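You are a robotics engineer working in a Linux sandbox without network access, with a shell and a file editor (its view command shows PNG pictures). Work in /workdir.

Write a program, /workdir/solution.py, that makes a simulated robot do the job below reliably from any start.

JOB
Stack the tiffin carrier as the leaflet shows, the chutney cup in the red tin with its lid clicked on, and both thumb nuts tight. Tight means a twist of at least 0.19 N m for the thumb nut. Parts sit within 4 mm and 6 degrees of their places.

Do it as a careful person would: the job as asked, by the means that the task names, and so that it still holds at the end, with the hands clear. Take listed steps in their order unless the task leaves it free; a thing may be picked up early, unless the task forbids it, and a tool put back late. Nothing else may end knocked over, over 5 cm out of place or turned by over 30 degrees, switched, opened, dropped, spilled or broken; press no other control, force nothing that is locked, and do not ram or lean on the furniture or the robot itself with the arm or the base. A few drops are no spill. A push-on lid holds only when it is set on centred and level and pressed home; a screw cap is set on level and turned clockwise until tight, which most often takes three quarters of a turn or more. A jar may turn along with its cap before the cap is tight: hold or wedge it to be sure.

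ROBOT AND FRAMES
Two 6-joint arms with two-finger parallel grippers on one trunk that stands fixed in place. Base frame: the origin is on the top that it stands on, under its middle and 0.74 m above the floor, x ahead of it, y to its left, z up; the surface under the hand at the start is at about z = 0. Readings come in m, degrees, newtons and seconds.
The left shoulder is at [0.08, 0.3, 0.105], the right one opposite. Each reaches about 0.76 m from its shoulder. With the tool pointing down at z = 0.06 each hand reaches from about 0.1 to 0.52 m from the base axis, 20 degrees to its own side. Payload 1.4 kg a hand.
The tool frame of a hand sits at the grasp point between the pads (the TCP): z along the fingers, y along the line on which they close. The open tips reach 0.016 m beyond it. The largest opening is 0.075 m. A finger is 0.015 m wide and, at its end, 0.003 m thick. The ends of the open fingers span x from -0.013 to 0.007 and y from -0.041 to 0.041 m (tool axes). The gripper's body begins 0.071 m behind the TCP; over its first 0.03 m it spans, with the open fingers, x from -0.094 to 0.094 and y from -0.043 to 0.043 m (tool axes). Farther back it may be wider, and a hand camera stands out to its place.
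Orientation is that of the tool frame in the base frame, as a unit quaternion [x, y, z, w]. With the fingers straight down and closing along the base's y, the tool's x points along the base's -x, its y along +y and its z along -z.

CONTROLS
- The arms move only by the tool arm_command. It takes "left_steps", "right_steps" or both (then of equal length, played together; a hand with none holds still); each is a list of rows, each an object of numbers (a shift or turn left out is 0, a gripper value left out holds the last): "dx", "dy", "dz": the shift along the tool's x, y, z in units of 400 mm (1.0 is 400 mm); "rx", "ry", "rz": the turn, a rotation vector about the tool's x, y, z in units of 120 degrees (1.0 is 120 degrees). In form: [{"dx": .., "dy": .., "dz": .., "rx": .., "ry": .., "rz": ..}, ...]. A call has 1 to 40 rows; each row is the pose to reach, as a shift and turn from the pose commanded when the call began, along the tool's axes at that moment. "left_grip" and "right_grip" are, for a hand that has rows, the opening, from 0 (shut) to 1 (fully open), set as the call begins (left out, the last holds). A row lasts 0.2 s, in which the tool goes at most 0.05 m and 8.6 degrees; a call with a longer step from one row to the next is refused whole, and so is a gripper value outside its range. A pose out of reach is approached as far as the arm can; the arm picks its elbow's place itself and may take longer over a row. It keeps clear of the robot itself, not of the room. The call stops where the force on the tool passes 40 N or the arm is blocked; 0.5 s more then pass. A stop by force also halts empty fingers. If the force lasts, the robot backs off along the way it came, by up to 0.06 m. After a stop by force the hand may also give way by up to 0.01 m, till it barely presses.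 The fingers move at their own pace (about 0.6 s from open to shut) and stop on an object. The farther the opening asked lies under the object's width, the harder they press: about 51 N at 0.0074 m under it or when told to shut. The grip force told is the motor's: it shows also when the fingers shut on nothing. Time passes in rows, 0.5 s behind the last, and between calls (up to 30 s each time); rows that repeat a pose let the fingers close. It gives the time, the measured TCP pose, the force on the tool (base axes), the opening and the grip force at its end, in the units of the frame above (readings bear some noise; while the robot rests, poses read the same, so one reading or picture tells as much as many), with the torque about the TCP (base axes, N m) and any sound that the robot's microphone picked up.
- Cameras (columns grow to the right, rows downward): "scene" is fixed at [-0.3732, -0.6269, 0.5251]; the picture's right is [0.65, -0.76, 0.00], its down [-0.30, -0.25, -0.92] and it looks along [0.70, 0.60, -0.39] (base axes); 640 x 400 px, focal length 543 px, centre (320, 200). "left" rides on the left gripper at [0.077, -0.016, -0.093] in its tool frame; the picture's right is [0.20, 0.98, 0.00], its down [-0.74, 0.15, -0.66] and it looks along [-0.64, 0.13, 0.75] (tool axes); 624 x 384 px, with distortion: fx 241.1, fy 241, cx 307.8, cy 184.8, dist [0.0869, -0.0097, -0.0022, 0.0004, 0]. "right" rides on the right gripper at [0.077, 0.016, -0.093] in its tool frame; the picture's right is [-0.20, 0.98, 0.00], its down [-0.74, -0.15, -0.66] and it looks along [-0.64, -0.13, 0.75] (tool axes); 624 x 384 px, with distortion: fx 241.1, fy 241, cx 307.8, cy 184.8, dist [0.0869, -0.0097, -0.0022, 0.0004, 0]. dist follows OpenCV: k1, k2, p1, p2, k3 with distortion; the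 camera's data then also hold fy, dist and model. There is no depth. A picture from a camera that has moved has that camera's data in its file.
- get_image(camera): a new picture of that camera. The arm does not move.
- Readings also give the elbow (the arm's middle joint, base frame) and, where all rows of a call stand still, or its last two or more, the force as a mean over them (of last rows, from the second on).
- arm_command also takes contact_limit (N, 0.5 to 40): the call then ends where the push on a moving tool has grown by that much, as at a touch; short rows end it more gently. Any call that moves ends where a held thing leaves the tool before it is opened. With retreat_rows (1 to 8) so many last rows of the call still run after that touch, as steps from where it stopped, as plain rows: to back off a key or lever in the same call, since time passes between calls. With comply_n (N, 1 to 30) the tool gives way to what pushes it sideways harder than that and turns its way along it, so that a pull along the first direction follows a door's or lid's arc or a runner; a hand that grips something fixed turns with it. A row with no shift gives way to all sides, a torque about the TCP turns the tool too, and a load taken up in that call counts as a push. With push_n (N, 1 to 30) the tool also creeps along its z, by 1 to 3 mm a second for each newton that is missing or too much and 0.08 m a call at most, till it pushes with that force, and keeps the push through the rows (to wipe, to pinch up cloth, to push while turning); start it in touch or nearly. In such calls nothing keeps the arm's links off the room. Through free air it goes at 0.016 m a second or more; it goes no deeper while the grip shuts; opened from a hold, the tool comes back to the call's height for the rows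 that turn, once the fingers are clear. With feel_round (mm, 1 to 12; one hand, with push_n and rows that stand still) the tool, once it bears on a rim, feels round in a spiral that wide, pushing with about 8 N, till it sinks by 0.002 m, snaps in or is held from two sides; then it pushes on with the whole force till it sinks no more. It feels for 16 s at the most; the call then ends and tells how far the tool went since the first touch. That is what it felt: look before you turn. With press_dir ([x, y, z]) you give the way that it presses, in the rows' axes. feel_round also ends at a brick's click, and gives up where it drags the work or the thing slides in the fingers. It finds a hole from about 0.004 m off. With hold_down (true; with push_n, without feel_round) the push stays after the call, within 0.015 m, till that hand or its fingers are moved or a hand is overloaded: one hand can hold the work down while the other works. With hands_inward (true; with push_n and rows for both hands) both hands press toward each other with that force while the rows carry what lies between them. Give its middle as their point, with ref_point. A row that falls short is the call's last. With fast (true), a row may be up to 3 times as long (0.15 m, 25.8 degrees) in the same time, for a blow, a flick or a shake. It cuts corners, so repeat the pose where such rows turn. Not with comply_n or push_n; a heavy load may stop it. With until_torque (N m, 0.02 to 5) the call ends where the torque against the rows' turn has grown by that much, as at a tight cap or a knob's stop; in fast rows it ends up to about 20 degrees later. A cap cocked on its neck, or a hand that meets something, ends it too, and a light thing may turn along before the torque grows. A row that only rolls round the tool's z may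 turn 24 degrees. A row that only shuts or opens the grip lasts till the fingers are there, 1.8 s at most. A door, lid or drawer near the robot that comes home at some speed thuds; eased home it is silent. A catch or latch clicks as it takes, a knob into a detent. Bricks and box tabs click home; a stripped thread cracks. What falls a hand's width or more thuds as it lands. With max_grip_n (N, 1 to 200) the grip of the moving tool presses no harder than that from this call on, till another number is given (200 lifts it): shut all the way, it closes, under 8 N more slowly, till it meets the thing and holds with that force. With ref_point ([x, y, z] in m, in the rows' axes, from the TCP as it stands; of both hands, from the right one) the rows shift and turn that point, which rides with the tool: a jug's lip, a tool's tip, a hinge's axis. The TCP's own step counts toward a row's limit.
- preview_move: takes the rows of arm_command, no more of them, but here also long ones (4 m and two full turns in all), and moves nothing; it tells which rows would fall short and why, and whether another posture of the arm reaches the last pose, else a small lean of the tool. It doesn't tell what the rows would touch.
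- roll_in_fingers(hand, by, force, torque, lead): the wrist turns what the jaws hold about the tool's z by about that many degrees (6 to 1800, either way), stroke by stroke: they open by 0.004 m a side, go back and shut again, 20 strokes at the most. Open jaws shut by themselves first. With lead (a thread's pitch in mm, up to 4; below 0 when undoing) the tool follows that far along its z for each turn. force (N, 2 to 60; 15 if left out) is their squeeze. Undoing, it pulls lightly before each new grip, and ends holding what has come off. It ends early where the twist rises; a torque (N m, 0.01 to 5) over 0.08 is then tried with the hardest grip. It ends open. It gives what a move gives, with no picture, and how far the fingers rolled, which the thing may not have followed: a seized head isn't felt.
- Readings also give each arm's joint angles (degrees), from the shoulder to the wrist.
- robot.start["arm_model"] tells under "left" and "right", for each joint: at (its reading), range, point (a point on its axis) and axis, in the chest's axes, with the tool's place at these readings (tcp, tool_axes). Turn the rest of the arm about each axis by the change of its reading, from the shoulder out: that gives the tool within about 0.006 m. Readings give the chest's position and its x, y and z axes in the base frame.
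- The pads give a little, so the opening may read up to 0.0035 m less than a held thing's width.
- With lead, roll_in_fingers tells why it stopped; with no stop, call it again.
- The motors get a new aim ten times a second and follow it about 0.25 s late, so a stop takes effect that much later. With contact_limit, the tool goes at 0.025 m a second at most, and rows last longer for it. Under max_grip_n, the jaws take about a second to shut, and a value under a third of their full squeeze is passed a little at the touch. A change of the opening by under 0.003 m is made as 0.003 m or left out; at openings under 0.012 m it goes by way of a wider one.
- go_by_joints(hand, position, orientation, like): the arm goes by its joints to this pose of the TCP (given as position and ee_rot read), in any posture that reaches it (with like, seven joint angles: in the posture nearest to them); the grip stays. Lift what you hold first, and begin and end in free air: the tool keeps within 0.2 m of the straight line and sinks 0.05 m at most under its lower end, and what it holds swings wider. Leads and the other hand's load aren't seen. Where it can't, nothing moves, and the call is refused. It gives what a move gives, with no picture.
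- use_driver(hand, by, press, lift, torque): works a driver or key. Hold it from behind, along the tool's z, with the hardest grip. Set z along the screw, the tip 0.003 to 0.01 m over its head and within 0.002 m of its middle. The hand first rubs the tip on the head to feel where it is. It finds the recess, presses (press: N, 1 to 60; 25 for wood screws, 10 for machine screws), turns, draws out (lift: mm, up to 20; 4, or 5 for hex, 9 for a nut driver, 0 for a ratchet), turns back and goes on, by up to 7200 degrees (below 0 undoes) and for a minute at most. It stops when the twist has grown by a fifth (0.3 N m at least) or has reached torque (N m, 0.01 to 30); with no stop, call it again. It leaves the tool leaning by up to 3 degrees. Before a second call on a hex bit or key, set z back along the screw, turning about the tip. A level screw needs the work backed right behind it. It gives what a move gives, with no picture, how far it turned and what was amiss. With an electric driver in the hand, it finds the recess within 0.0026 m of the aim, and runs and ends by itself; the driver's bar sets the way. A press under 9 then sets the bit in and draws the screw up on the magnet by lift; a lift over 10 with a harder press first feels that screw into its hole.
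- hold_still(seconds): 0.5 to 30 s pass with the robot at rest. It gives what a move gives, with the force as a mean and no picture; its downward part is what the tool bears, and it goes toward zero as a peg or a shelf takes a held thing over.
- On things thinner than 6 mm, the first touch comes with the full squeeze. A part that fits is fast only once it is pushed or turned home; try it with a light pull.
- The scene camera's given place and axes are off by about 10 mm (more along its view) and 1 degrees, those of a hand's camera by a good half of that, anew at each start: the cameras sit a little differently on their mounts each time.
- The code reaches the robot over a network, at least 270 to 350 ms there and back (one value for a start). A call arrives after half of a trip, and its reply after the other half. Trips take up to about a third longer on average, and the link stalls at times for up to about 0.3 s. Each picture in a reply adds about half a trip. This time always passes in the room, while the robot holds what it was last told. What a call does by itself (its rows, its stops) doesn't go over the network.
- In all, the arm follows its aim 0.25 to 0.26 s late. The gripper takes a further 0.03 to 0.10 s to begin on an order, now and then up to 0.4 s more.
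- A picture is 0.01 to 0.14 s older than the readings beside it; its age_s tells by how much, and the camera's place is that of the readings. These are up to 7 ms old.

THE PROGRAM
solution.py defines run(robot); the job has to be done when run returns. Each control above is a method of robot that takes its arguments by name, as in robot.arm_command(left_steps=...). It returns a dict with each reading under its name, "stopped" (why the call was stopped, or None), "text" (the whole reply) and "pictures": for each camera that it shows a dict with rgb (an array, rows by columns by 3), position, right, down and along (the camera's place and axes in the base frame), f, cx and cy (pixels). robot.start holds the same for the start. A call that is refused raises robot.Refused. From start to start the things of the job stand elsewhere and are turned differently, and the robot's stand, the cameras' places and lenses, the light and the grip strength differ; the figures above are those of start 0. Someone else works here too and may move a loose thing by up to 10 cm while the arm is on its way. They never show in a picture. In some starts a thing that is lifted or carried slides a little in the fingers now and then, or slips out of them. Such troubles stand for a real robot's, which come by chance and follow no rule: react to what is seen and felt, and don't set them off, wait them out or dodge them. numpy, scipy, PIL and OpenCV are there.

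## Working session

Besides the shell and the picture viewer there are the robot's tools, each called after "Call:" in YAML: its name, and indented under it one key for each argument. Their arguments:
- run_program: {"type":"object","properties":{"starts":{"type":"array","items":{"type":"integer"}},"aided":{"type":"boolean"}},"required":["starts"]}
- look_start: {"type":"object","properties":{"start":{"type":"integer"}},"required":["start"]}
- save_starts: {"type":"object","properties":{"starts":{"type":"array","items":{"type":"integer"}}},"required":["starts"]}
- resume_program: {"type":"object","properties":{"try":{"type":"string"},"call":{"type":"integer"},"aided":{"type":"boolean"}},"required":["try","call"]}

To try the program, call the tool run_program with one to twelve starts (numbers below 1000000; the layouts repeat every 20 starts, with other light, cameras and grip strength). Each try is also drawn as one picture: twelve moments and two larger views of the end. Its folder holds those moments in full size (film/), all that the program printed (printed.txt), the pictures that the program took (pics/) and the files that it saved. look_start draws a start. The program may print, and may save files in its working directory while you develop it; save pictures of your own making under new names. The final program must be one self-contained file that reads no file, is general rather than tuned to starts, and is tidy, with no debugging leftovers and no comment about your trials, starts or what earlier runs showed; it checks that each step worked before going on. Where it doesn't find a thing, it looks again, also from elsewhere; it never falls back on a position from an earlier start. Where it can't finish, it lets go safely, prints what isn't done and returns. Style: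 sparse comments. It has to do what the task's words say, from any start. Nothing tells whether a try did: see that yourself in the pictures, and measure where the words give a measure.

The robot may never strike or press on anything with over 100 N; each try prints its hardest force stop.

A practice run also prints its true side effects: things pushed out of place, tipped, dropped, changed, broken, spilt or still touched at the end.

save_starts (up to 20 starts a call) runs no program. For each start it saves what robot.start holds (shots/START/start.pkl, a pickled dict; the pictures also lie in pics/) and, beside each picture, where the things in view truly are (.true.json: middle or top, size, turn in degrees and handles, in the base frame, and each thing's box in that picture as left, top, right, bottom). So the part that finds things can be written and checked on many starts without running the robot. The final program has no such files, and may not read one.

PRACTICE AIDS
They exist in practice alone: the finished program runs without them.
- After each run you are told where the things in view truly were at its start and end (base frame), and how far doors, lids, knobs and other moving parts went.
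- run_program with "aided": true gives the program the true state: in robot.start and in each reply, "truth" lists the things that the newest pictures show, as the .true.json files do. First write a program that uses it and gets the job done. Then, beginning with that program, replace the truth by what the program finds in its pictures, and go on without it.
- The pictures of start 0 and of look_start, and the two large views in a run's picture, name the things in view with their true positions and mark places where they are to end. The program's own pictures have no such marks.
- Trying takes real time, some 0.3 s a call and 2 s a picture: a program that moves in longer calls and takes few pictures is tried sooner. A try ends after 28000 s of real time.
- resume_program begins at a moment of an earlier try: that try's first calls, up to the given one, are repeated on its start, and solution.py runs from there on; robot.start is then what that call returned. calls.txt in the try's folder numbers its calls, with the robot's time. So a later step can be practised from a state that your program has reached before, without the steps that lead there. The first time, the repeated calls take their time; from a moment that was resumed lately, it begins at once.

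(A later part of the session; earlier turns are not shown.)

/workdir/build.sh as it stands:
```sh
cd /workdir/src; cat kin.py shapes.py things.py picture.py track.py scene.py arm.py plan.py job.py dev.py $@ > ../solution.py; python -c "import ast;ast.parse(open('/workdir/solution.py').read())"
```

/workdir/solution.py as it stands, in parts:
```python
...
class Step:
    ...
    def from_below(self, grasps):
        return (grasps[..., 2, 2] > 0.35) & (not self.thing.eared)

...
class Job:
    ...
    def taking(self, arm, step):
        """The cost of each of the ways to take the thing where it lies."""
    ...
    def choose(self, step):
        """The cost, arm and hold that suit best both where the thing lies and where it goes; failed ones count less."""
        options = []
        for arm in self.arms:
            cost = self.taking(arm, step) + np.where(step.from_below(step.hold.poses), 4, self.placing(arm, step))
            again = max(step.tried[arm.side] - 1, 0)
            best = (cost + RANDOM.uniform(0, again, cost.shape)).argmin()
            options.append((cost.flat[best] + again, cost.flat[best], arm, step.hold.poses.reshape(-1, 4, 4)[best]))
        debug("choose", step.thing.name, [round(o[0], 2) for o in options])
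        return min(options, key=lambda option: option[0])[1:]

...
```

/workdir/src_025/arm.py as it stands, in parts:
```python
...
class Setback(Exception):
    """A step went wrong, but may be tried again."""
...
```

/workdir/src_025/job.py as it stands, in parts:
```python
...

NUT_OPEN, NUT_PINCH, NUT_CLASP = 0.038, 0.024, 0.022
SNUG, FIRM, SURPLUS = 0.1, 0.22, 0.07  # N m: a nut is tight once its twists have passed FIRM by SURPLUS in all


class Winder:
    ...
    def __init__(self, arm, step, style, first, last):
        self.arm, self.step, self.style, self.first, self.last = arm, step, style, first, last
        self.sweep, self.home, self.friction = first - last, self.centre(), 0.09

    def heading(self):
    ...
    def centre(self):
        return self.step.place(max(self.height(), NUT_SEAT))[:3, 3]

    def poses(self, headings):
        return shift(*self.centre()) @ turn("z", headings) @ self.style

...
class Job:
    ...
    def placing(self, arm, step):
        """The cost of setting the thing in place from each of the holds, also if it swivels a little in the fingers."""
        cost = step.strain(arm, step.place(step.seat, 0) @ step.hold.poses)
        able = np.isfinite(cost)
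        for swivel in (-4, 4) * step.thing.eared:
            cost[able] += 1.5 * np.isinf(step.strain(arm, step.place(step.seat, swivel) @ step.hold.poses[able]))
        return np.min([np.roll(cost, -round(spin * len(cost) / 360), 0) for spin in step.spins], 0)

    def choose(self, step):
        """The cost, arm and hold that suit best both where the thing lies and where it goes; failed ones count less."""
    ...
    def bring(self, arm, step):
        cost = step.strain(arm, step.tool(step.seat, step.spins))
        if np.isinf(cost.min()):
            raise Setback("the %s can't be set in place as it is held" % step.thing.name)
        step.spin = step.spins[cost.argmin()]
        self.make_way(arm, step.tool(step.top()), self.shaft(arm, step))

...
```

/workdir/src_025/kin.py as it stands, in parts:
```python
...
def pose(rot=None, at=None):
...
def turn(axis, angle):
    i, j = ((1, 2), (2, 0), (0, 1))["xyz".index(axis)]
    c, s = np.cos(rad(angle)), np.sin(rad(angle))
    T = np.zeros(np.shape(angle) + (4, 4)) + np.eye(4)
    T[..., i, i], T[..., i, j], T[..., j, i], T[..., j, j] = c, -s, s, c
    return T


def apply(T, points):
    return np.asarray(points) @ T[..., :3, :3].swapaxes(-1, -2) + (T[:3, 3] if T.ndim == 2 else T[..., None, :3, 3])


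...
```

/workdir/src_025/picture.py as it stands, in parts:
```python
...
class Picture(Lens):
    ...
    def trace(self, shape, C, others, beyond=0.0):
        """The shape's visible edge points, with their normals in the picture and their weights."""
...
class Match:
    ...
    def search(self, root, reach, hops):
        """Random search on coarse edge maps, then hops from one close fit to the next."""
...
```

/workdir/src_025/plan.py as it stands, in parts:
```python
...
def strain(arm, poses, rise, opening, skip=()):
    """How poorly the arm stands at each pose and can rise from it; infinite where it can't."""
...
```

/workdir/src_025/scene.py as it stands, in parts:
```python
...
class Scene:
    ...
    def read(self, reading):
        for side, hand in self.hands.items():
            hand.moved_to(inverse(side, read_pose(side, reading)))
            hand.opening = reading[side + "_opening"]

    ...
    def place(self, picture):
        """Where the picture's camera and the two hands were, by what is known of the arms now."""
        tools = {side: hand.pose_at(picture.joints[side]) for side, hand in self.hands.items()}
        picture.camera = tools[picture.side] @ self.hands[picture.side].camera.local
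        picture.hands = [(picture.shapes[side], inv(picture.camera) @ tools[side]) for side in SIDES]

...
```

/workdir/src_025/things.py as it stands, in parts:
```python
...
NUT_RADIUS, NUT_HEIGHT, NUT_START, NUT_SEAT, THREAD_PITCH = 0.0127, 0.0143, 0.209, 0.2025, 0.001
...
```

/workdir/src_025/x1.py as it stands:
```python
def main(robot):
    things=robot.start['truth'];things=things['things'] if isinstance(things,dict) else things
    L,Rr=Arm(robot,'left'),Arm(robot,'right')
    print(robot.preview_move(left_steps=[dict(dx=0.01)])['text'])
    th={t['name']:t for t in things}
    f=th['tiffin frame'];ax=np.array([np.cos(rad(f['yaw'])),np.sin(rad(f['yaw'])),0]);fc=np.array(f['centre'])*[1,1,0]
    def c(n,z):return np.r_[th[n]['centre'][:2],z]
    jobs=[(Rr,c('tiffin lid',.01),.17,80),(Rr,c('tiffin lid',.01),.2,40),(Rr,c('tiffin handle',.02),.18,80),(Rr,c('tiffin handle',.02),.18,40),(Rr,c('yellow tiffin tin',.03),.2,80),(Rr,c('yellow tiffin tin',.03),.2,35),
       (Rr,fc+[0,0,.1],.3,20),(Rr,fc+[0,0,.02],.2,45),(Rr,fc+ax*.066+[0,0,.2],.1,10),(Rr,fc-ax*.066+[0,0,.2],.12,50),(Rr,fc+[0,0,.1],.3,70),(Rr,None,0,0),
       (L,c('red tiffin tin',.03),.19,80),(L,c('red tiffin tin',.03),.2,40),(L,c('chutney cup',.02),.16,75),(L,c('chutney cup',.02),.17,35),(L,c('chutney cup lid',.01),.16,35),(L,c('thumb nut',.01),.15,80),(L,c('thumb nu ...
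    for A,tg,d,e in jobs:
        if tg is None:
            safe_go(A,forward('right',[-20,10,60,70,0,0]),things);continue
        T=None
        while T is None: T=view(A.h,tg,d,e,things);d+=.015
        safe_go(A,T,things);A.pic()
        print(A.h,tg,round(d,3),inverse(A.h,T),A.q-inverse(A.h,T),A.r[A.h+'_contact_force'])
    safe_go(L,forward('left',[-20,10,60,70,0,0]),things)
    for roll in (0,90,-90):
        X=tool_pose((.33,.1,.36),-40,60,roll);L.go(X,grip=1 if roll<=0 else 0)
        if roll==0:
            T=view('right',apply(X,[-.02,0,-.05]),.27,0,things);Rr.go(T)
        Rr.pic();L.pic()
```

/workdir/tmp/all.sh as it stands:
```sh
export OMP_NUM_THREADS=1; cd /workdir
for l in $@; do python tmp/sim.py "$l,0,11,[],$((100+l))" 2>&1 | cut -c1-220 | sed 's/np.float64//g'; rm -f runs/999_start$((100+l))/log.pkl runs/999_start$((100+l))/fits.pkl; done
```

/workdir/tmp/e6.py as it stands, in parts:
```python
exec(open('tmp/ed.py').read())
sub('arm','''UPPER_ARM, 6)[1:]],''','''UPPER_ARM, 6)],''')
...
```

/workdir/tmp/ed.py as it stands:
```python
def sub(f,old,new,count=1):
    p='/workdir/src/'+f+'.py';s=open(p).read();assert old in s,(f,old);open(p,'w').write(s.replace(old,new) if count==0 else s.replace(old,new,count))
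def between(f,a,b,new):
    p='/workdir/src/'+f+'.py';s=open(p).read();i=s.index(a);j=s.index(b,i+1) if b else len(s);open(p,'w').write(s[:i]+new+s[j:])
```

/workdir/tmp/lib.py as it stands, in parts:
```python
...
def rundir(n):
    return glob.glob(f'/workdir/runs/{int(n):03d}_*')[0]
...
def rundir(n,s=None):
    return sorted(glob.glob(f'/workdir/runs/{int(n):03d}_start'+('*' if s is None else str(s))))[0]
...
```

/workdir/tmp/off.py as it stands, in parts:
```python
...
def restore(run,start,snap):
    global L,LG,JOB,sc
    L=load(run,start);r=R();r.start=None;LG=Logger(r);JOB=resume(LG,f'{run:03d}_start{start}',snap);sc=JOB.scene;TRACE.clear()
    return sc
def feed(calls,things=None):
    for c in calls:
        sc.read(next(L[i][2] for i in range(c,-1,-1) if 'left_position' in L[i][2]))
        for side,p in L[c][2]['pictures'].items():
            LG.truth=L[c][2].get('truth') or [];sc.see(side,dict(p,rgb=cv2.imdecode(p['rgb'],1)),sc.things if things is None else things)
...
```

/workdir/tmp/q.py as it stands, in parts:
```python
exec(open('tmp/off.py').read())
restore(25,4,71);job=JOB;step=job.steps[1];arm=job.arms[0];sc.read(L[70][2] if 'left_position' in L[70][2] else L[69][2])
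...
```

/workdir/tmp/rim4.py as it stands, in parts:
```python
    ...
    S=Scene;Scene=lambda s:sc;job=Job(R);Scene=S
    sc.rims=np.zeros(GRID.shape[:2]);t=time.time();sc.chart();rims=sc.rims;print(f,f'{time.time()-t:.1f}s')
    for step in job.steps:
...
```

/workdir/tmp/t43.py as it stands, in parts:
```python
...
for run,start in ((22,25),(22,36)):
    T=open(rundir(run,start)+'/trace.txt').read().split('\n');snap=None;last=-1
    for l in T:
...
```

```bash
cd /workdir; export OMP_NUM_THREADS=1; cat > tmp/e.py <<'E'
exec(open('tmp/ed.py').read())
sub('job','''        for swivel in (-4, 4) * step.thing.eared:
            cost[able] += 1.5 * np.isinf(step.strain(arm, step.place(step.seat, swivel) @ step.hold.poses[able]))
''','''        for swivel, tilt in ((-4, 0), (4, 0), (0, -3), (0, 3)) * step.thing.eared:
            tools = step.place(step.seat, swivel) @ step.hold.poses[able] @ turn("x", tilt)
            cost[able] += 1.2 * np.isinf(step.strain(arm, tools))
''')
sub('job','''        if np.isinf(cost.min()):
            raise Setback("the %s can't be set in place as it is held"''','''        if np.isinf(cost.min()):
            step.fumbles, step.tried[arm.side] = step.fumbles + 1, step.tried[arm.side] + 1
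            raise Setback("the %s can't be set in place as it is held"''')
sub('job','''        self.sweep, self.home, self.friction = first - last, self.centre(), 0.09
''','''        self.sweep, self.friction = first - last, 0.09
        self.home = apply(step.base.pose() @ turn("z", YIELD), (step.x, 0, NUT_SEAT))
''')
sub('job','''NUT_OPEN, NUT_PINCH, NUT_CLASP = 0.038, 0.024, 0.022
''','''NUT_OPEN, NUT_PINCH, NUT_CLASP = 0.038, 0.024, 0.022
YIELD = 7  # degrees by which the carrier turns along as the nuts get tight, and is led the other way before
''')
E
grep -n "NUT_OPEN, NUT_PINCH\|self.sweep, self.home" src/*.py; python tmp/e.py; cat > tmp/q2.py <<'E'
exec(open('tmp/off.py').read())
import re
def debug(kind,*a):
    if kind in('choose','relay'):print('   ',kind,a[0],np.round(a[1],2),end='')
for run,st in ((25,4),(25,7),(25,2),(25,10),(23,41),(23,57)):
    T=open(rundir(run,st)+'/trace.txt').read().split('\n')
    for i,l in enumerate(T):
        m=re.search(r'SNAP (.*) (\d+)$',l)
        if m and ('tin' in m[1] and 'tight' not in m[1] or m[1] in('handle','tiffin lid')):
            restore(run,st,int(m[2]));sc.read(next(L[j][2] for j in range(int(m[2]),-1,-1) if 'left_position' in L[j][2]))
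            step=next(s for s in JOB.steps if s.thing.name==m[1]);t=time.time();print(st,end='');JOB.choose(step)
            print('  was',re.sub(r'np.float64','',next(x for x in T[i:] if 'choose' in x).split('[',1)[1]),f'{time.time()-t:.1f}s',flush=True)
E
python tmp/q2.py
```

```text
src/job.py:87:NUT_OPEN, NUT_PINCH, NUT_CLASP = 0.038, 0.024, 0.022
src/job.py:96:        self.sweep, self.home, self.friction = first - last, self.centre(), 0.09
4    choose green tin [inf 1.2]  was (inf), (1.24)] 0.5s
4    choose blue tin [4.7 5.1]  was (3.76), (5.08)] 0.4s
4    choose yellow tin [inf 1.8]  was (inf), (1.84)] 0.3s
4    choose red tin [1.1 4.7]  was (1.14), (4.65)] 0.4s
4    choose tiffin lid [inf 0.7]  was (inf), (0.74)] 0.4s
4    choose handle [inf 1.3]  was (inf), (1.34)] 0.4s
7    choose green tin [inf 1.4]  was (inf), (1.44)] 0.3s
7    choose blue tin [1.8 3.6]  was (1.81), (3.58)] 0.4s
7    choose yellow tin [inf inf]  was (inf), (inf)] 0.3s
7    choose red tin [1.6 3.7]  was (1.58), (3.74)] 0.3s
7    choose tiffin lid [inf 0.5]  was (inf), (0.49)] 0.3s
7    choose handle [inf 1.3]  was (inf), (1.33)] 0.4s
2    choose green tin [inf 1.6]  was (inf), (1.56)] 0.3s
2    choose blue tin [ 1.3 11. ]  was (1.27), (10.96)] 0.4s
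2    choose yellow tin [4.1 1.4]  was (4.09), (1.39)] 0.3s
2    choose red tin [1.2 inf]  was (1.24), (inf)] 0.3s
2    choose tiffin lid [3.7 1.1]  was (3.68), (1.07)] 0.3s
2    choose handle [inf 1.8]  was (inf), (1.77)] 0.6s
10    choose green tin [inf 1.1]  was (inf), (1.15)] 0.3s
10    choose blue tin [1.4 7.5]  was (1.45), (7.53)] 0.3s
10    choose yellow tin [6.1 1.5]  was (6.1), (1.47)] 0.3s
10    choose red tin [1.6 inf]  was (1.64), (inf)] 0.3s
10    choose tiffin lid [inf 0.8]  was (inf), (0.81)] 0.4s
10    choose handle [inf 1.5]  was (inf), (1.5)] 0.6s
41    choose green tin [inf 1.5]  was (inf), (1.49)] 0.4s
41    choose blue tin [1.8 5.3]  was (1.75), (5.32)] 0.4s
41    choose yellow tin [12.3  1.5]  was (9.93), (1.49)] 0.3s
41    choose red tin [1.8 6.1]  was (1.81), (6.13)] 0.3s
41    choose tiffin lid [inf 1.1]  was (inf), (1.07)] 0.3s
41    choose handle [inf 1.4]  was (inf), (1.41)] 0.4s
57    choose green tin [inf 5.3]  was (inf), (2.93)] 0.3s
57    choose blue tin [1.5 6.2]  was (1.0), (3.78)] 0.4s
57    choose yellow tin [inf  4.]  was (inf), (2.6)] 0.3s
57    choose red tin [1.5 2.2]  was (1.5), (2.23)] 0.3s
57    choose tiffin lid [inf 1.3]  was (inf), (1.31)] 0.3s
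57    choose handle [inf 1.5]  was (inf), (1.49)] 0.5s
```

```bash
cd /workdir; export OMP_NUM_THREADS=1; cat > tmp/e.py <<'E'
exec(open('tmp/ed.py').read())
sub('job','''        options = []
        for arm in self.arms:
            cost = self.taking(arm, step) + np.where(step.from_below(step.hold.poses), 4, self.placing(arm, step))
''','''        options, placings = [], np.array([self.placing(arm, step) for arm in self.arms])
        for arm, placing in zip(self.arms, placings - min(placings.min(), 3)):
            cost = self.taking(arm, step) + np.where(step.from_below(step.hold.poses), 4, placing)
''')
E
python tmp/e.py; python tmp/q2.py; sh build.sh ../tmp/rimtest.py; tail -4 solution.py; cat tmp/all.sh
```

```text
4    choose green tin [inf 1.2]  was (inf), (1.24)] 0.4s
4    choose blue tin [4.7 5.1]  was (3.76), (5.08)] 0.4s
4    choose yellow tin [inf 1.8]  was (inf), (1.84)] 0.3s
4    choose red tin [1.1 4.7]  was (1.14), (4.65)] 0.4s
4    choose tiffin lid [inf 0.7]  was (inf), (0.74)] 0.4s
4    choose handle [inf 1.3]  was (inf), (1.34)] 0.4s
7    choose green tin [inf 1.4]  was (inf), (1.44)] 0.4s
7    choose blue tin [1.8 3.6]  was (1.81), (3.58)] 0.4s
7    choose yellow tin [inf inf]  was (inf), (inf)] 0.3s
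7    choose red tin [1.6 3.7]  was (1.58), (3.74)] 0.3s
7    choose tiffin lid [inf 0.5]  was (inf), (0.49)] 0.4s
7    choose handle [inf 1.3]  was (inf), (1.33)] 0.5s
2    choose green tin [inf 1.6]  was (inf), (1.56)] 0.2s
2    choose blue tin [ 1.3 11. ]  was (1.27), (10.96)] 0.4s
2    choose yellow tin [4.1 1.4]  was (4.09), (1.39)] 0.3s
2    choose red tin [1.2 inf]  was (1.24), (inf)] 0.3s
2    choose tiffin lid [3.7 1.1]  was (3.68), (1.07)] 0.3s
2    choose handle [inf 1.8]  was (inf), (1.77)] 0.6s
10    choose green tin [inf 1.1]  was (inf), (1.15)] 0.2s
10    choose blue tin [1.4 7.5]  was (1.45), (7.53)] 0.4s
10    choose yellow tin [6.1 1.5]  was (6.1), (1.47)] 0.3s
10    choose red tin [1.6 inf]  was (1.64), (inf)] 0.3s
10    choose tiffin lid [inf 0.8]  was (inf), (0.81)] 0.3s
10    choose handle [inf 1.5]  was (inf), (1.5)] 0.6s
41    choose green tin [inf 1.5]  was (inf), (1.49)] 0.3s
41    choose blue tin [1.8 5.3]  was (1.75), (5.32)] 0.4s
41    choose yellow tin [12.3  1.5]  was (9.93), (1.49)] 0.4s
41    choose red tin [1.8 6.1]  was (1.81), (6.13)] 0.3s
41    choose tiffin lid [inf 1.1]  was (inf), (1.07)] 0.4s
41    choose handle [inf 1.4]  was (inf), (1.41)] 0.5s
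57    choose green tin [inf 5.3]  was (inf), (2.93)] 0.3s
57    choose blue tin [1.5 6.2]  was (1.0), (3.78)] 0.4s
57    choose yellow tin [inf  4.]  was (inf), (2.6)] 0.3s
57    choose red tin [1.5 2.2]  was (1.5), (2.23)] 0.4s
57    choose tiffin lid [inf 1.3]  was (inf), (1.31)] 0.3s
57    choose handle [inf 1.5]  was (inf), (1.49)] 0.5s
        def again():
            arm=job.fetch(step);say('note again',arm.side);job.set_aside(arm,step)
        attempt(again)
    job.withdraw()
export OMP_NUM_THREADS=1; cd /workdir
for l in $@; do python tmp/sim.py "$l,0,11,[],$((100+l))" 2>&1 | cut -c1-220 | sed 's/np.float64//g'; rm -f runs/999_start$((100+l))/log.pkl runs/999_start$((100+l))/fits.pkl; done
```

```bash
cd /workdir; export OMP_NUM_THREADS=1; cat > tmp/e.py <<'E'
exec(open('tmp/ed.py').read())
sub('job','''        options, placings = [], np.array([self.placing(arm, step) for arm in self.arms])
        for arm, placing in zip(self.arms, placings - min(placings.min(), 3)):
            cost = self.taking(arm, step) + np.where(step.from_below(step.hold.poses), 4, placing)
''','''        options = []
        for arm in self.arms:
            cost = self.taking(arm, step) + np.where(step.from_below(step.hold.poses), 4, self.placing(arm, step))
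''')
E
python tmp/e.py; sh build.sh ../tmp/rimtest.py && tail -3 solution.py; diff -r src_025 src; (nohup sh tmp/all.sh 17 4 11 18 > tmp/allA.txt 2>&1 &)
```

```text
            arm=job.fetch(step);say('note again',arm.side);job.set_aside(arm,step)
        attempt(again)
    job.withdraw()
diff -r src_025/job.py src/job.py
87a88
> YIELD = 7  # degrees by which the carrier turns along as the nuts get tight, and is led the other way before
96c97,98
<         self.sweep, self.home, self.friction = first - last, self.centre(), 0.09
---
>         self.sweep, self.friction = first - last, 0.09
>         self.home = apply(step.base.pose() @ turn("z", YIELD), (step.x, 0, NUT_SEAT))
382,383c384,386
<         for swivel in (-4, 4) * step.thing.eared:
<             cost[able] += 1.5 * np.isinf(step.strain(arm, step.place(step.seat, swivel) @ step.hold.poses[able]))
---
>         for swivel, tilt in ((-4, 0), (4, 0), (0, -3), (0, 3)) * step.thing.eared:
>             tools = step.place(step.seat, swivel) @ step.hold.poses[able] @ turn("x", tilt)
>             cost[able] += 1.2 * np.isinf(step.strain(arm, tools))
543a547
>             step.fumbles, step.tried[arm.side] = step.fumbles + 1, step.tried[arm.side] + 1
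```

```bash
cd /workdir; cat tmp/allA.txt | tail -40; cat tmp/rimtest.py; ps aux | grep python | head
```

```text
def main(robot):
    global JOB
    JOB=job=Job(robot);sc=job.scene;job.survey()
    def rimness(st):
        return sc.clutter(st.thing.pose()[:3,3]*(1,1,0)+circles((.018,0))).mean()
    steps=sorted([s for s in job.steps[-2:] if s.thing.known],key=rimness)[::-1]
    def attempt(f):
        for k in range(4):
            try:
                if k:job.recover()
                return f()
            except Setback as e:say('setback',e);print('setback',e)
    for n,step in enumerate(steps[:1]):
        th=step.thing;sc.focus=[th]
        def direct():
            cost,arm,g=job.choose(step);say('note direct',arm.side,cost);job.pick(arm,step,g)
            T=raised(arm.pose(),TRAY-.001-th.pose()[2,3]);arm.slide(raised(T,.01),.04);job.watch(arm);arm.slide(T,.02);arm.grip(step.hold.gape-.006)
            th.reset(None,standing(*th.pose()[:2,3],TRAY),spread_of(2,1,1,0));arm.rise();job.look(arm)
        attempt(direct);step.tried=dict.fromkeys(SIDES,0)
        keep=step.snags.copy();step.snags[:,:-4]=True
        def shallow():
            cost,arm,g=job.relay(step);say('note shallow',arm.side,cost);job.pick(arm,step,g);job.set_aside(arm,step)
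        attempt(shallow);step.snags=keep
        def again():
            arm=job.fetch(step);say('note again',arm.side);job.set_aside(arm,step)
        attempt(again)
    job.withdraw()
agent    11719  0.0  0.0   4320  2648 ?        S    00:11   0:00 grep python
```

Call:
run_program:
  starts: [7,2,4,10]
  aided: true

```text
start 7: the program ran to its end; ended at 289 s after 91 calls; force stops 0; side effects: none; picture: runs/026_start7/film.png
truly, at the start (base frame, m): tiffin frame middle [0.325, -0.129, 0.106], turned 149.0 degrees; green tiffin tin middle [0.392, -0.52, 0.028], turned -86.0 degrees; blue tiffin tin middle [0.248, 0.17, 0.028], turned -95.0 degrees; yellow tiffin tin middle [0.241, -0.383, 0.028], turned 78.0 degrees; red tiffin tin middle [0.392, 0.17, 0.028], turned -84.0 degrees; chutney cup middle [0.442, 0.03, 0.016], turned -26.0 degrees; tiffin lid middle [0.415, -0.351, 0.017], turned 179.0 degrees; tiffin handle middle [0.238, -0.548, 0.025], turned 137.0 degrees; chutney cup lid middle [0.335, 0.035, 0.009], turned -90.0 degrees; thumb nut middle [0.253, 0.002, 0.011], turned 100.0 degrees; thumb nut middle [0.187, 0.02, 0.011], turned -168.0 degrees; large tiffin tray middle [0.32, -0.43, 0.006], turned -90.0 degrees; small tiffin tray middle [0.32, 0.125, 0.006], turned -90.0 degrees; tiffin leaflet middle [0.594, 0.117, 0.133], turned -91.0 degrees; roti cloth middle [0.156, 0.581, 0.013], its own corners [[0.08, 0.586, 0.001], [0.156, 0.628, 0.001], [0.282, 0.632, 0.001], [0.169, 0.53, 0.001]], 30% lying open
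truly, at the end (base frame, m): tiffin frame middle [0.325, -0.129, 0.106], turned 149.0 degrees; green tiffin tin middle [0.392, -0.52, 0.028], turned -86.0 degrees; blue tiffin tin middle [0.247, 0.168, 0.028], turned -95.0 degrees; yellow tiffin tin middle [0.241, -0.383, 0.028], turned 78.0 degrees; red tiffin tin middle [0.391, 0.168, 0.028], turned -84.0 degrees; chutney cup middle [0.441, 0.028, 0.016], turned -26.0 degrees; tiffin lid middle [0.415, -0.351, 0.017], turned 179.0 degrees; tiffin handle middle [0.238, -0.548, 0.025], turned 137.0 degrees; chutney cup lid middle [0.334, 0.033, 0.009], turned -90.0 degrees; thumb nut middle [0.251, -0.004, 0.013], turned 105.0 degrees; thumb nut middle [0.185, 0.019, 0.011], turned -168.0 degrees; large tiffin tray middle [0.32, -0.43, 0.006], turned -90.0 degrees; roti cloth middle [0.156, 0.581, 0.013], its own corners [[0.08, 0.586, 0.001], [0.156, 0.628, 0.001], [0.282, 0.632, 0.001], [0.169, 0.53, 0.001]], 30% lying open; small tiffin tray middle [0.319, 0.123, 0.006], turned -90.0 degrees

start 2: the program ran to its end; ended at 261 s after 79 calls; force stops 0; side effects: none; picture: runs/026_start2/film.png
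truly, at the start (base frame, m): tiffin frame middle [0.407, 0.02, 0.106], turned -110.0 degrees; green tiffin tin middle [0.442, -0.37, 0.028], turned -86.0 degrees; blue tiffin tin middle [0.298, 0.32, 0.028], turned -95.0 degrees; yellow tiffin tin middle [0.298, -0.192, 0.028], turned -93.0 degrees; red tiffin tin middle [0.442, 0.32, 0.028], turned -84.0 degrees; chutney cup middle [0.478, 0.192, 0.016], turned -63.0 degrees; tiffin lid middle [0.442, -0.192, 0.017], turned -94.0 degrees; tiffin handle middle [0.298, -0.37, 0.025], turned -82.0 degrees; chutney cup lid middle [0.385, 0.185, 0.009], turned -90.0 degrees; thumb nut middle [0.284, 0.207, 0.011], turned -80.0 degrees; thumb nut middle [0.24, 0.162, 0.011], turned -81.0 degrees; small tiffin tray middle [0.37, 0.275, 0.006], turned -90.0 degrees; large tiffin tray middle [0.37, -0.28, 0.006], turned -90.0 degrees; tiffin leaflet middle [0.64, 0.29, 0.133], turned -90.0 degrees
truly, at the end (base frame, m): tiffin frame middle [0.407, 0.02, 0.106], turned -110.0 degrees; green tiffin tin middle [0.442, -0.37, 0.028], turned -86.0 degrees; blue tiffin tin middle [0.298, 0.32, 0.028], turned -95.0 degrees; yellow tiffin tin middle [0.298, -0.192, 0.028], turned -93.0 degrees; red tiffin tin middle [0.442, 0.32, 0.028], turned -84.0 degrees; chutney cup middle [0.478, 0.192, 0.016], turned -63.0 degrees; tiffin lid middle [0.442, -0.192, 0.017], turned -94.0 degrees; tiffin handle middle [0.298, -0.37, 0.025], turned -82.0 degrees; chutney cup lid middle [0.405, 0.234, 0.009], turned -94.0 degrees; thumb nut middle [0.275, 0.21, 0.011], turned 162.0 degrees; thumb nut middle [0.24, 0.162, 0.011], turned -81.0 degrees; small tiffin tray middle [0.37, 0.275, 0.006], turned -90.0 degrees; large tiffin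 tray middle [0.37, -0.28, 0.006], turned -90.0 degrees; roti cloth middle [0.206, 0.731, 0.013], its own corners [[0.13, 0.736, 0.001], [0.206, 0.778, 0.001], [0.332, 0.782, 0.001], [0.219, 0.68, 0.001]], 30% lying open

start 4: the program ran to its end; ended at 266 s after 88 calls; force stops 0; side effects: none; picture: runs/026_start4/film.png
truly, at the start (base frame, m): tiffin frame middle [0.266, -0.07, 0.106], turned 79.0 degrees; green tiffin tin middle [0.342, -0.47, 0.028], turned -86.0 degrees; blue tiffin tin middle [0.198, 0.22, 0.028], turned -95.0 degrees; yellow tiffin tin middle [0.198, -0.292, 0.028], turned -93.0 degrees; red tiffin tin middle [0.342, 0.22, 0.028], turned -84.0 degrees; chutney cup middle [0.365, 0.085, 0.016], turned -90.0 degrees; tiffin lid middle [0.342, -0.292, 0.017], turned -94.0 degrees; tiffin handle middle [0.198, -0.47, 0.025], turned -82.0 degrees; chutney cup lid middle [0.294, 0.076, 0.009], turned 77.0 degrees; thumb nut middle [0.217, 0.113, 0.011], turned 170.0 degrees; thumb nut middle [0.142, 0.064, 0.011], turned -123.0 degrees; tiffin leaflet middle [0.54, 0.238, 0.133], turned -92.0 degrees; large tiffin tray middle [0.27, -0.38, 0.006], turned -90.0 degrees; small tiffin tray middle [0.27, 0.175, 0.006], turned -90.0 degrees
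truly, at the end (base frame, m): tiffin frame middle [0.266, -0.07, 0.106], turned 79.0 degrees; green tiffin tin middle [0.342, -0.47, 0.028], turned -86.0 degrees; blue tiffin tin middle [0.198, 0.22, 0.028], turned -95.0 degrees; yellow tiffin tin middle [0.198, -0.292, 0.028], turned -93.0 degrees; red tiffin tin middle [0.342, 0.22, 0.028], turned -84.0 degrees; tiffin lid middle [0.342, -0.292, 0.017], turned -94.0 degrees; tiffin handle middle [0.198, -0.47, 0.025], turned -82.0 degrees; thumb nut middle [0.217, 0.113, 0.011], turned 170.0 degrees; thumb nut middle [0.139, 0.061, 0.011], turned -152.0 degrees; large tiffin tray middle [0.27, -0.38, 0.006], turned -90.0 degrees; roti cloth middle [0.106, 0.631, 0.013], its own corners [[0.03, 0.636, 0.001], [0.106, 0.678, 0.001], [0.232, 0.682, 0.001], [0.119, 0.58, 0.001]], 30% lying open; small tiffin tray middle [0.27, 0.175, 0.006], turned -90.0 degrees; tiffin leaflet middle [0.54, 0.238, 0.133], turned -92.0 degrees

start 10: the program ran to its end; ended at 288 s after 92 calls; force stops 0; side effects: none; picture: runs/026_start10/film.png
truly, at the start (base frame, m): tiffin frame middle [0.399, -0.034, 0.106], turned 92.0 degrees; green tiffin tin middle [0.442, -0.42, 0.028], turned -86.0 degrees; blue tiffin tin middle [0.298, 0.27, 0.028], turned -95.0 degrees; yellow tiffin tin middle [0.298, -0.242, 0.028], turned -93.0 degrees; red tiffin tin middle [0.442, 0.27, 0.028], turned -84.0 degrees; chutney cup middle [0.465, 0.135, 0.016], turned -90.0 degrees; tiffin lid middle [0.464, -0.258, 0.017], turned -12.0 degrees; tiffin handle middle [0.314, -0.413, 0.025], turned -57.0 degrees; chutney cup lid middle [0.385, 0.135, 0.009], turned -90.0 degrees; thumb nut middle [0.32, 0.135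, 0.011], turned -90.0 degrees; thumb nut middle [0.24, 0.144, 0.011], turned -145.0 degrees; large tiffin tray middle [0.37, -0.33, 0.006], turned -90.0 degrees; small tiffin tray middle [0.37, 0.225, 0.006], turned -90.0 degrees; tiffin leaflet middle [0.641, 0.329, 0.133], turned -90.0 degrees
truly, at the end (base frame, m): tiffin frame middle [0.399, -0.034, 0.106], turned 92.0 degrees; green tiffin tin middle [0.442, -0.42, 0.028], turned -86.0 degrees; blue tiffin tin middle [0.298, 0.27, 0.028], turned -95.0 degrees; yellow tiffin tin middle [0.298, -0.242, 0.028], turned -93.0 degrees; red tiffin tin middle [0.442, 0.27, 0.028], turned -84.0 degrees; chutney cup middle [0.465, 0.135, 0.016], turned -90.0 degrees; tiffin lid middle [0.464, -0.258, 0.017], turned -12.0 degrees; chutney cup lid middle [0.385, 0.135, 0.009], turned -90.0 degrees; thumb nut middle [0.316, 0.132, 0.011], turned -31.0 degrees; thumb nut middle [0.24, 0.144, 0.011], turned -145.0 degrees; large tiffin tray middle [0.37, -0.33, 0.006], turned -90.0 degrees; roti cloth middle [0.206, 0.681, 0.013], its own corners [[0.13, 0.686, 0.001], [0.206, 0.728, 0.001], [0.332, 0.732, 0.001], [0.219, 0.63, 0.001]], 30% lying open; small tiffin tray middle [0.37, 0.225, 0.006], turned -90.0 degrees
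```

```bash
cd /workdir; cat tmp/allA.txt | tail -40; for s in 7 2 4 10; do echo == $s; grep -E "note|setback|grasp|lifted" runs/026_start$s/trace.txt | cut -c1-220; done
```

```text
L17 0-11 sim 1510s cpu 455s bump -4 nuts [(0.37), (0.41)] placed [1, 1, 1, 1, 1, 1, 1, 1, 1, 1] 
     relay yellow tin [(inf), (0.87)] 
     SIM landed yellow tin [250.7 122.1 4. -149.9 0. ]
== 7
  33  105.0 note direct left 3.3228626969700272
  44  156.7 grasp left first thumb nut off [-1.2 -1.9 -1.6  0.2  0.1 -0. ] lean 35 open 41.8 [254.8   2.1   3.7   0.    0.3] [253, 2, 4, 19, 100, 0]
  47  160.8 lifted left first thumb nut off [ 0.1 -0.6 -0.7 -0.3 -0.6  0.3] lean 35 open 25.6 [254.7   3.1  85.5   0.1   1.6] [253, 3, 84, 98, 100, 1]
  53  171.4 note shallow left 4.999293541008108
  60  194.2 grasp left first thumb nut off [ 0.1 -0.9  0.6  0.1  0.  -0. ] lean 25 open 41.6 [254.4   1.7   4.2   0.    1.1] [252, 0, 4, 19, 100, 0]
  63  198.9 lifted left first thumb nut off [ 0.9 -0.4  1.2  0.3 -0.5 -0.1] lean 25 open 24.7 [254.6   1.8  88.    0.1   1.9] [252, 0, 86, 101, 102, 0]
  69  212.5 note flip first thumb nut 0.8 0.0 0.0 0.0
  74  237.6 note flip first thumb nut 0.73 0.0 0.0 0.0
  76  243.0 note flip first thumb nut 0.76 0.0 0.0 0.0
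  78  247.6 note flip first thumb nut 0.78 0.0 0.0 0.0
  79  250.8 grasp right first thumb nut off [-0.3 -0.4 -1.5 -0.2  0.1 -0. ] lean 30 open 41.9 [249.9  -1.2   7.7 -59.7  15.2] [247, -1, 2, 24, 42, 14]
  82  254.8 note flip first thumb nut 0.7 0.03 0.0 0.0
  82  254.8 lifted right first thumb nut off [-1.2  0.8 -1.8 -0.3 -0.2  0. ] lean 30 open 25.7 [250.4  -3.1  90.2 -59.5  15.9] [245, -3, 84, 106, 43, 16]
  82  254.8 note again right
  84  263.9 note flip first thumb nut 0.74 0.04 0.0 0.0
  88  272.5 note flip first thumb nut 0.63 0.0 0.0 0.0
== 2
  33  105.5 note direct left 1.2850301883104156
  38  143.3 grasp left first thumb nut off [ 0.4 -0.7  0.6  0.3  0.2 -0.2] lean 35 open 41.7 [284.6 208.2   4.4  -0.    0.1] [284, 207, 4, 19, -80, 0]
  41  147.4 lifted left first thumb nut off [ 1.7 -0.5  1.5 -0.  -0.5  0. ] lean 35 open 25.5 [285.7 208.8  89.6   0.2   1. ] [284, 207, 88, 102, -80, 0]
  47  159.5 note shallow left 4.757266688919067
  52  180.5 grasp left first thumb nut off [ 0.2  0.6  0.2  0.1 -0.1  0. ] lean 30 open 41.5 [285.6 209.3   4.4   0.    0.6] [284, 207, 4, 19, -79, 0]
  55  184.7 lifted left first thumb nut off [ 0.1 -1.   0.6 -0.2 -0.2  0.2] lean 30 open 25.7 [283.  213.7  86.6   0.2   1.2] [281, 211, 85, 101, -80, 1]
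  61  201.4 note flip first thumb nut 0.74 0.0 0.0 0.0
  64  217.5 note flip first thumb nut 0.74 0.0 0.0 0.0
  66  223.6 note flip first thumb nut 0.58 0.0 0.0 0.0
  67  227.0 grasp left first thumb nut off [-1.   0.2 -0.6  0.3 -0.4  0.2] lean 35 open 41.7 [ 277.8  212.9    4.5 -120.     1.8] [276, 211, 4, 19, 159, 0]
  70  231.4 note flip first thumb nut 0.76 0.17 -0.03 -0.03
  70  231.4 lifted left first thumb nut off [-0.8 -1.  -0.5 -0.9 -1.1  1. ] lean 35 open 24.7 [ 277.2  213.9   86.7 -120.     1. ] [274, 211, 85, 100, 159, 1]
  70  231.4 note again left
  72  234.0 note flip first thumb nut 0.71 0.18 -0.03 -0.05
  76  242.0 note flip first thumb nut 0.66 0.0 0.0 -0.05
== 4
  33  105.0 note direct left 1.6024288166773526
  40  148.1 grasp left second thumb nut off [ 0.7  0.1  0.7 -0.1  0.1  0. ] lean 30 open 41.8 [143.   62.5   5.2   0.    0.1] [142, 64, 4, 19, -122, 0]
  43  152.1 lifted left second thumb nut off [ 2.  -0.5  1.1 -0.2 -1.9  0.1] lean 30 open 25.8 [145.3  63.2  92.3   0.2   2.3] [143, 65, 90, 105, -122, 0]
  49  163.3 note shallow left 6.8330437523279075
  56  184.7 grasp left second thumb nut off [-0.6 -0.1 -0.9  0.   0.1  0. ] lean 25 open 41.8 [144.   62.7   4.1  -0.    0.7] [144, 64, 4, 19, -122, 0]
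  59  188.7 lifted left second thumb nut off [ 1.2 -0.7 -0.4 -0.3 -1.8  0.2] lean 25 open 25.6 [145.4  62.   90.1   0.    2.2] [144, 63, 88, 103, -122, 1]
  65  202.6 note flip second thumb nut 0.82 0.0 0.0 0.0
  67  206.3 note flip second thumb nut 0.82 0.0 0.0 0.0
  69  211.9 note flip second thumb nut 0.72 0.0 0.0 0.0
  71  216.6 note flip second thumb nut 0.7 0.0 0.0 0.0
  74  222.6 grasp left second thumb nut off [-2.8 -1.1 -3.4  0.4 -0.5  0.3] lean 30 open 41.6 [138.9  58.4   5.3  90.    2.8] [139, 59, 4, 19, -32, 0]
  77  226.4 note flip second thumb nut 0.76 0.0 0.0 0.0
  77  226.4 lifted left second thumb nut off [-2.2 -0.3 -3.   1.5 -1.2 -0.4] lean 30 open 24.8 [138.5  59.   81.7  89.8   4. ] [138, 59, 80, 95, -33, 2]
  77  226.4 note again left
  79  234.4 note flip second thumb nut 0.84 0.0 0.0 0.0
  83  242.8 note flip second thumb nut 0.75 0.0 0.0 0.0
== 10
  33  105.3 note direct right 2.162563110029594
  44  161.5 grasp right first thumb nut off [-2.3 -1.7 -2.3  0.2 -0.1 -0.1] lean 35 open 41.1 [319.4 133.1   4.9   0.    0.2] [320, 135, 4, 19, -90, 0]
  47  165.5 lifted right first thumb nut off [-2.4  1.  -2.1  0.6 -0.9 -0.4] lean 35 open 24.5 [322.  134.8  88.    0.1   1.2] [321, 135, 87, 102, -84, 1]
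  53  176.3 note shallow left 4.272
  60  203.6 grasp left first thumb nut off [ 0.8 -0.3  0.2 -0.   0.  -0. ] lean 30 open 41.1 [320.9 133.4   4.8   0.    0.3] [321, 136, 4, 19, -84, 0]
  63  207.9 lifted left first thumb nut off [ 0.8 -0.3  0.3  0.8 -0.1 -0.5] lean 30 open 24.5 [320.2 136.6  90.2   0.2   1.1] [320, 138, 89, 104, -85, 0]
  69  221.0 note flip first thumb nut 0.75 0.0 0.0 0.0
  73  241.8 note flip first thumb nut 0.83 0.0 0.0 0.0
  75  247.9 note flip first thumb nut 0.77 0.0 0.0 0.0
  77  252.6 note flip first thumb nut 0.76 0.0 0.0 0.0
  80  258.8 grasp right first thumb nut off [-1.4 -0.6 -0.8  0.  -0.2 -0.2] lean 35 open 41.5 [317.  131.7   5.9  60.    1.6] [317, 135, 4, 19, -27, 0]
  83  262.8 note flip first thumb nut 0.66 0.06 0.0 0.0
  83  262.8 lifted right first thumb nut off [-1.4  0.5 -0.5 -0.6 -0.3  0.2] lean 35 open 24.8 [318.1 132.2  89.3  60.    1. ] [317, 134, 87, 102, -28, 0]
  83  262.8 note again right
  85  266.2 note flip first thumb nut 0.74 0.06 0.0 0.0
  89  274.3 note flip first thumb nut 0.8 0.0 0.0 0.0
```

```bash
cd /workdir; wc -l src/*.py; cat src/plan.py
```

```text
   293 src/arm.py
    92 src/dev.py
   879 src/job.py
   173 src/kin.py
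   255 src/picture.py
   136 src/plan.py
   389 src/scene.py
    92 src/shapes.py
   153 src/things.py
   110 src/track.py
    23 src/x1.py
    24 src/x2.py
    28 src/x3.py
    74 src/x4.py
    41 src/x5.py
    58 src/x6.py
    64 src/x_base.py
  2884 total


# ---------------------------------------------------------------- planning

LEANS = np.arange(-60, 61, 5.0)
HOVER, STAND_OFF = 0.1, 0.055
TIP_OUTLINE = ((0.006, 0.01), (0.006, 0.016), (0, 0.0135), (-0.007, 0.011), (-0.011, 0.006))


class Hold:
    """The ways to hold a thing: tool poses in its frame, by turn about its axis and by style."""

    def __init__(self, styles, awkward, turns, width, play, force):
        self.poses = turn("z", np.arange(turns)[:, None] * 360 / turns) @ styles
        self.awkward, self.width, self.gape, self.force = awkward, width, min(width + 2 * play, WIDEST), force
        self.loose = max(width + 0.007, 0.013)
        self.sweep = np.array([[(x, s * y, z) for x, z in TIP_OUTLINE] for s in (-1, 1)
                               for y in np.linspace(width / 2 + 0.002, self.gape / 2 + 0.0025, 3)])


def by_wall():
    styles = [shift(0, s * TIN_RADIUS, TIN_HEIGHT - 0.006) @ leaning(LEANS) @ shift(0.004, 0, -0.002) for s in (-1, 1)]
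    return Hold(np.concatenate(styles), np.tile(LEANS, 2), 48, 0.003, 0.0105, 200)


def by_sides(radius, height, lowest, middle, play, force):
    """Across a cylinder: from either end with the fingertips no nearer to the other than lowest, or at its middle."""
    s, c = np.sin(rad(LEANS)), np.cos(rad(LEANS))
    drop = np.maximum(0.0055 * s + 0.0025 * c, -0.008 * s - 0.0025 * c)
    upright = shift(0.0001 * LEANS, 0, lowest + drop) @ leaning(LEANS) @ shift(-0.001, 0, -0.0135)
    styles, awkward = [upright, shift(0, 0, height) @ turn("x", 180) @ upright[::2]], [LEANS, LEANS[::2]]
    for depth, unease in ((0.009, 70), (0.013, 85)):
        styles.append(shift(0, 0, middle) @ leaning(np.arange(75, 286, 15.0)) @ shift(0, 0, -depth))
        awkward.append(np.full(len(styles[-1]), unease))
    over_rim = RIM - TRAY + 0.001
    if lowest < over_rim < height - 0.004:
        styles.append(raised(upright[np.isin(LEANS, (-20, 25, 30, 35))], over_rim - lowest))
        awkward.append(np.full(len(styles[-1]), 100))
    return Hold(np.concatenate(styles), np.concatenate(awkward), 48, 2 * radius, play, force)


def by_bar():
    lean, tilt = (a.ravel() for a in np.meshgrid(LEANS, np.arange(-100, 101, 5.0)))
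    depth = np.where(np.abs(tilt) > 60, 0.012, 0.004)
    styles = shift(0, 0, 0.034) @ turn("x", tilt) @ leaning(lean) @ shift(0.002, 0, -depth)
    return Hold(styles, np.hypot(lean, np.minimum(np.abs(tilt), 75)), 2, 0.0134, 0.009, 200)


def strain(arm, poses, rise, opening, skip=()):
    """How poorly the arm stands at each pose and can rise from it; infinite where it can't."""
    shape, poses = poses.shape[:-2], poses.reshape(-1, 4, 4)
    q = arm.hand.joints_for(poses)
    margin = np.minimum(joint_margin(q), joint_margin(arm.hand.joints_for(raised(poses, rise))))
    cost, able = np.full(len(poses), np.inf), margin > 3
    if able.any():
        room = arm.room(arm.balls(q[able], opening, False), skip, arm.other.rest)
        tight = ((0.012 - room).clip(0) ** 2).sum(1) / 0.012 ** 2
        cost[able] = np.where(room.min(1) > 0, tight + ((13 - margin[able]).clip(0) / 6) ** 2, np.inf)
    return cost.reshape(shape)


def random_tools(headings, least, most):
    leans, rolls = RANDOM.uniform(least, most, len(headings)), RANDOM.uniform(-180, 180, len(headings))
    return turn("z", headings) @ leaning(leans) @ turn("z", rolls)


def meeting(giver, hold, cost):
    """Where the giver can offer its load, and a hold of low cost in which the other hand can take it there."""
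    taker, thing, grasps, n = giver.other, giver.held(), hold.poses.reshape(-1, 4, 4), 4000
    giving = placed(hand_balls(giver.side, hold.gape), inv(thing.local))
    giving = np.r_[giving, placed(hand_balls(giver.side, hold.width), inv(thing.local))]
    giving[:, 3] += 0.012 * (giving[:, 3] > 0.015)
    room = np.minimum(*(apart(placed(hand_balls(taker.side, opening), backed(grasps, by)), giving).min(1)
                        for opening, by in ((hold.width, 0), (hold.gape, 0.015))))
    cost = np.where(room > 0, cost.ravel() + ((0.006 - room).clip(0) / 0.003) ** 2, np.inf)
    some = np.argsort(cost + RANDOM.uniform(0, 1.5, len(cost)))[:60]
    tools = random_tools(RANDOM.uniform(-120, 30, n) * SIGN[giver.side], 10, 120)
    tools[:, :3, 3] = RANDOM.uniform((0.2, -0.25, 0.1), (0.45, 0.25, 0.36), (n, 3))
    offer = strain(giver, tools, 0, hold.gape) + 6 * tools[:, 2, 3]
    tools, offer = (values[np.argsort(offer)[:500]] for values in (tools, offer))
    total = offer[:, None] + cost[some] + strain(taker, (tools @ thing.local)[:, None] @ grasps[some], 0, hold.gape)
    for i, k in np.argwhere(np.isfinite(total))[np.argsort(total[np.isfinite(total)])][:600]:
        ends = ((giver, tools[i]), (taker, tools[i] @ thing.local @ grasps[some[k]]))
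        q = [arm.hand.joints_for(np.array([backed(T, d) for d in (0, STAND_OFF / 2, STAND_OFF)])) for arm, T in ends]
        if all((joint_margin(way) > 5).all() and np.ptp(way, axis=0).max() < 30 for way in q):
            balls = [arm.balls(way, hold.gape, False) for (arm, _), way in zip(ends, q)]
            if min(giver.scene.room(b[:, 1:]).min() for b in balls) > MARGIN and all(
                    apart(balls[j][2], balls[1 - j][0]).min() > BERTH for j in (0, 1)):
                return tools[i], grasps[some[k]]
    raise Setback("the hands can't meet")


def sight(targets, eyes, seen):
    """What cameras at eyes tell about the shift and turn of a thing whose points they see."""
    rays = targets - eyes[:, None]
    length = norm(rays, axis=2, keepdims=True)
    across = np.eye(3) - rays[..., None] * rays[..., None, :] / length[..., None] ** 2
    across *= (seen[..., None] / length ** 2)[..., None]
    swing = np.cross(UP, targets - targets.mean(0))
    J = np.dstack([np.broadcast_to(np.eye(3), (len(targets), 3, 3)), swing / norm(swing, axis=1).mean()])
    return (J.swapaxes(1, 2) @ across @ J).sum(1)


def in_view(arm, tools, targets, blinds):
    cameras = tools @ arm.hand.camera.local
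    seen = arm.hand.lens.shows(apply(inv(cameras), targets), 45)
    own = apply(inv(tools), targets).reshape(-1, 3)
    seen &= ~hand_shape(arm.side, arm.hand.opening).hides(own, arm.hand.camera.local[:3, 3], 0.011).reshape(seen.shape)
    for shape, T in blinds:
        for k, target in enumerate(apply(inv(T), targets)):
            seen[:, k] &= ~shape.hides(apply(inv(T), cameras[:, :3, 3]), target, 0.001)
    return cameras[:, :3, 3], seen


def vantage(arm, targets, blinds, known, avoid=None, steep=-1.0):
    """Joint readings from which the arm's camera adds most to what is known of the targets."""
    n, centre = 12000, targets.mean(0)
    heading = deg(np.arctan2(*(centre - arm_root(arm.side))[1::-1]))
    tools = random_tools(heading + RANDOM.uniform(-90, 90, n), 0, 100)
    rays = np.c_[RANDOM.uniform(-0.7, 0.7, n), RANDOM.uniform(-0.5, 0.2, n), np.ones(n)]
    points = apply(arm.hand.camera.local, rays / norm(rays, axis=1, keepdims=True) * RANDOM.uniform(0.15, 0.34, (n, 1)))
    tools[:, :3, 3] = centre - np.einsum("nij,nj->ni", tools[:, :3, :3], points)
    q, tools = np.r_[[arm.q], arm.hand.joints_for(tools)], np.r_[[arm.pose()], tools]
    able = joint_margin(q) > 4
    q, (eyes, seen) = q[able], in_view(arm, tools[able], targets, blinds)
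    doubt = np.sqrt(np.diagonal(inv(sight(targets, eyes, seen) + known + 2 * np.eye(4)), 0, 1, 2) @ (1, 1, 0.3, 1))
    shallow = (steep - (eyes - centre)[:, 2] / norm(eyes - centre, axis=1)).clip(0)
    cost = doubt * (3 - 2 * seen.mean(1)) * (1 + 0.25 * span(q, arm.q)) * (1 + 10 * shallow)
    for batch in np.array_split(np.argsort(cost), len(cost) // 100 + 1):
        balls = arm.balls(q[batch])
        room = arm.room(balls) if avoid is None else np.minimum(arm.room(balls), apart(balls, avoid) - BERTH)
        free = batch[room.min(1) > MARGIN + 0.005]
        if len(free):
            debug("vantage", arm, q[free[0]], doubt[free[0]], seen[free[0]], eyes[free[0]] - centre)
            return q[free[0]]
    raise Blocked("no place from which the %s hand could look" % arm.side)
```

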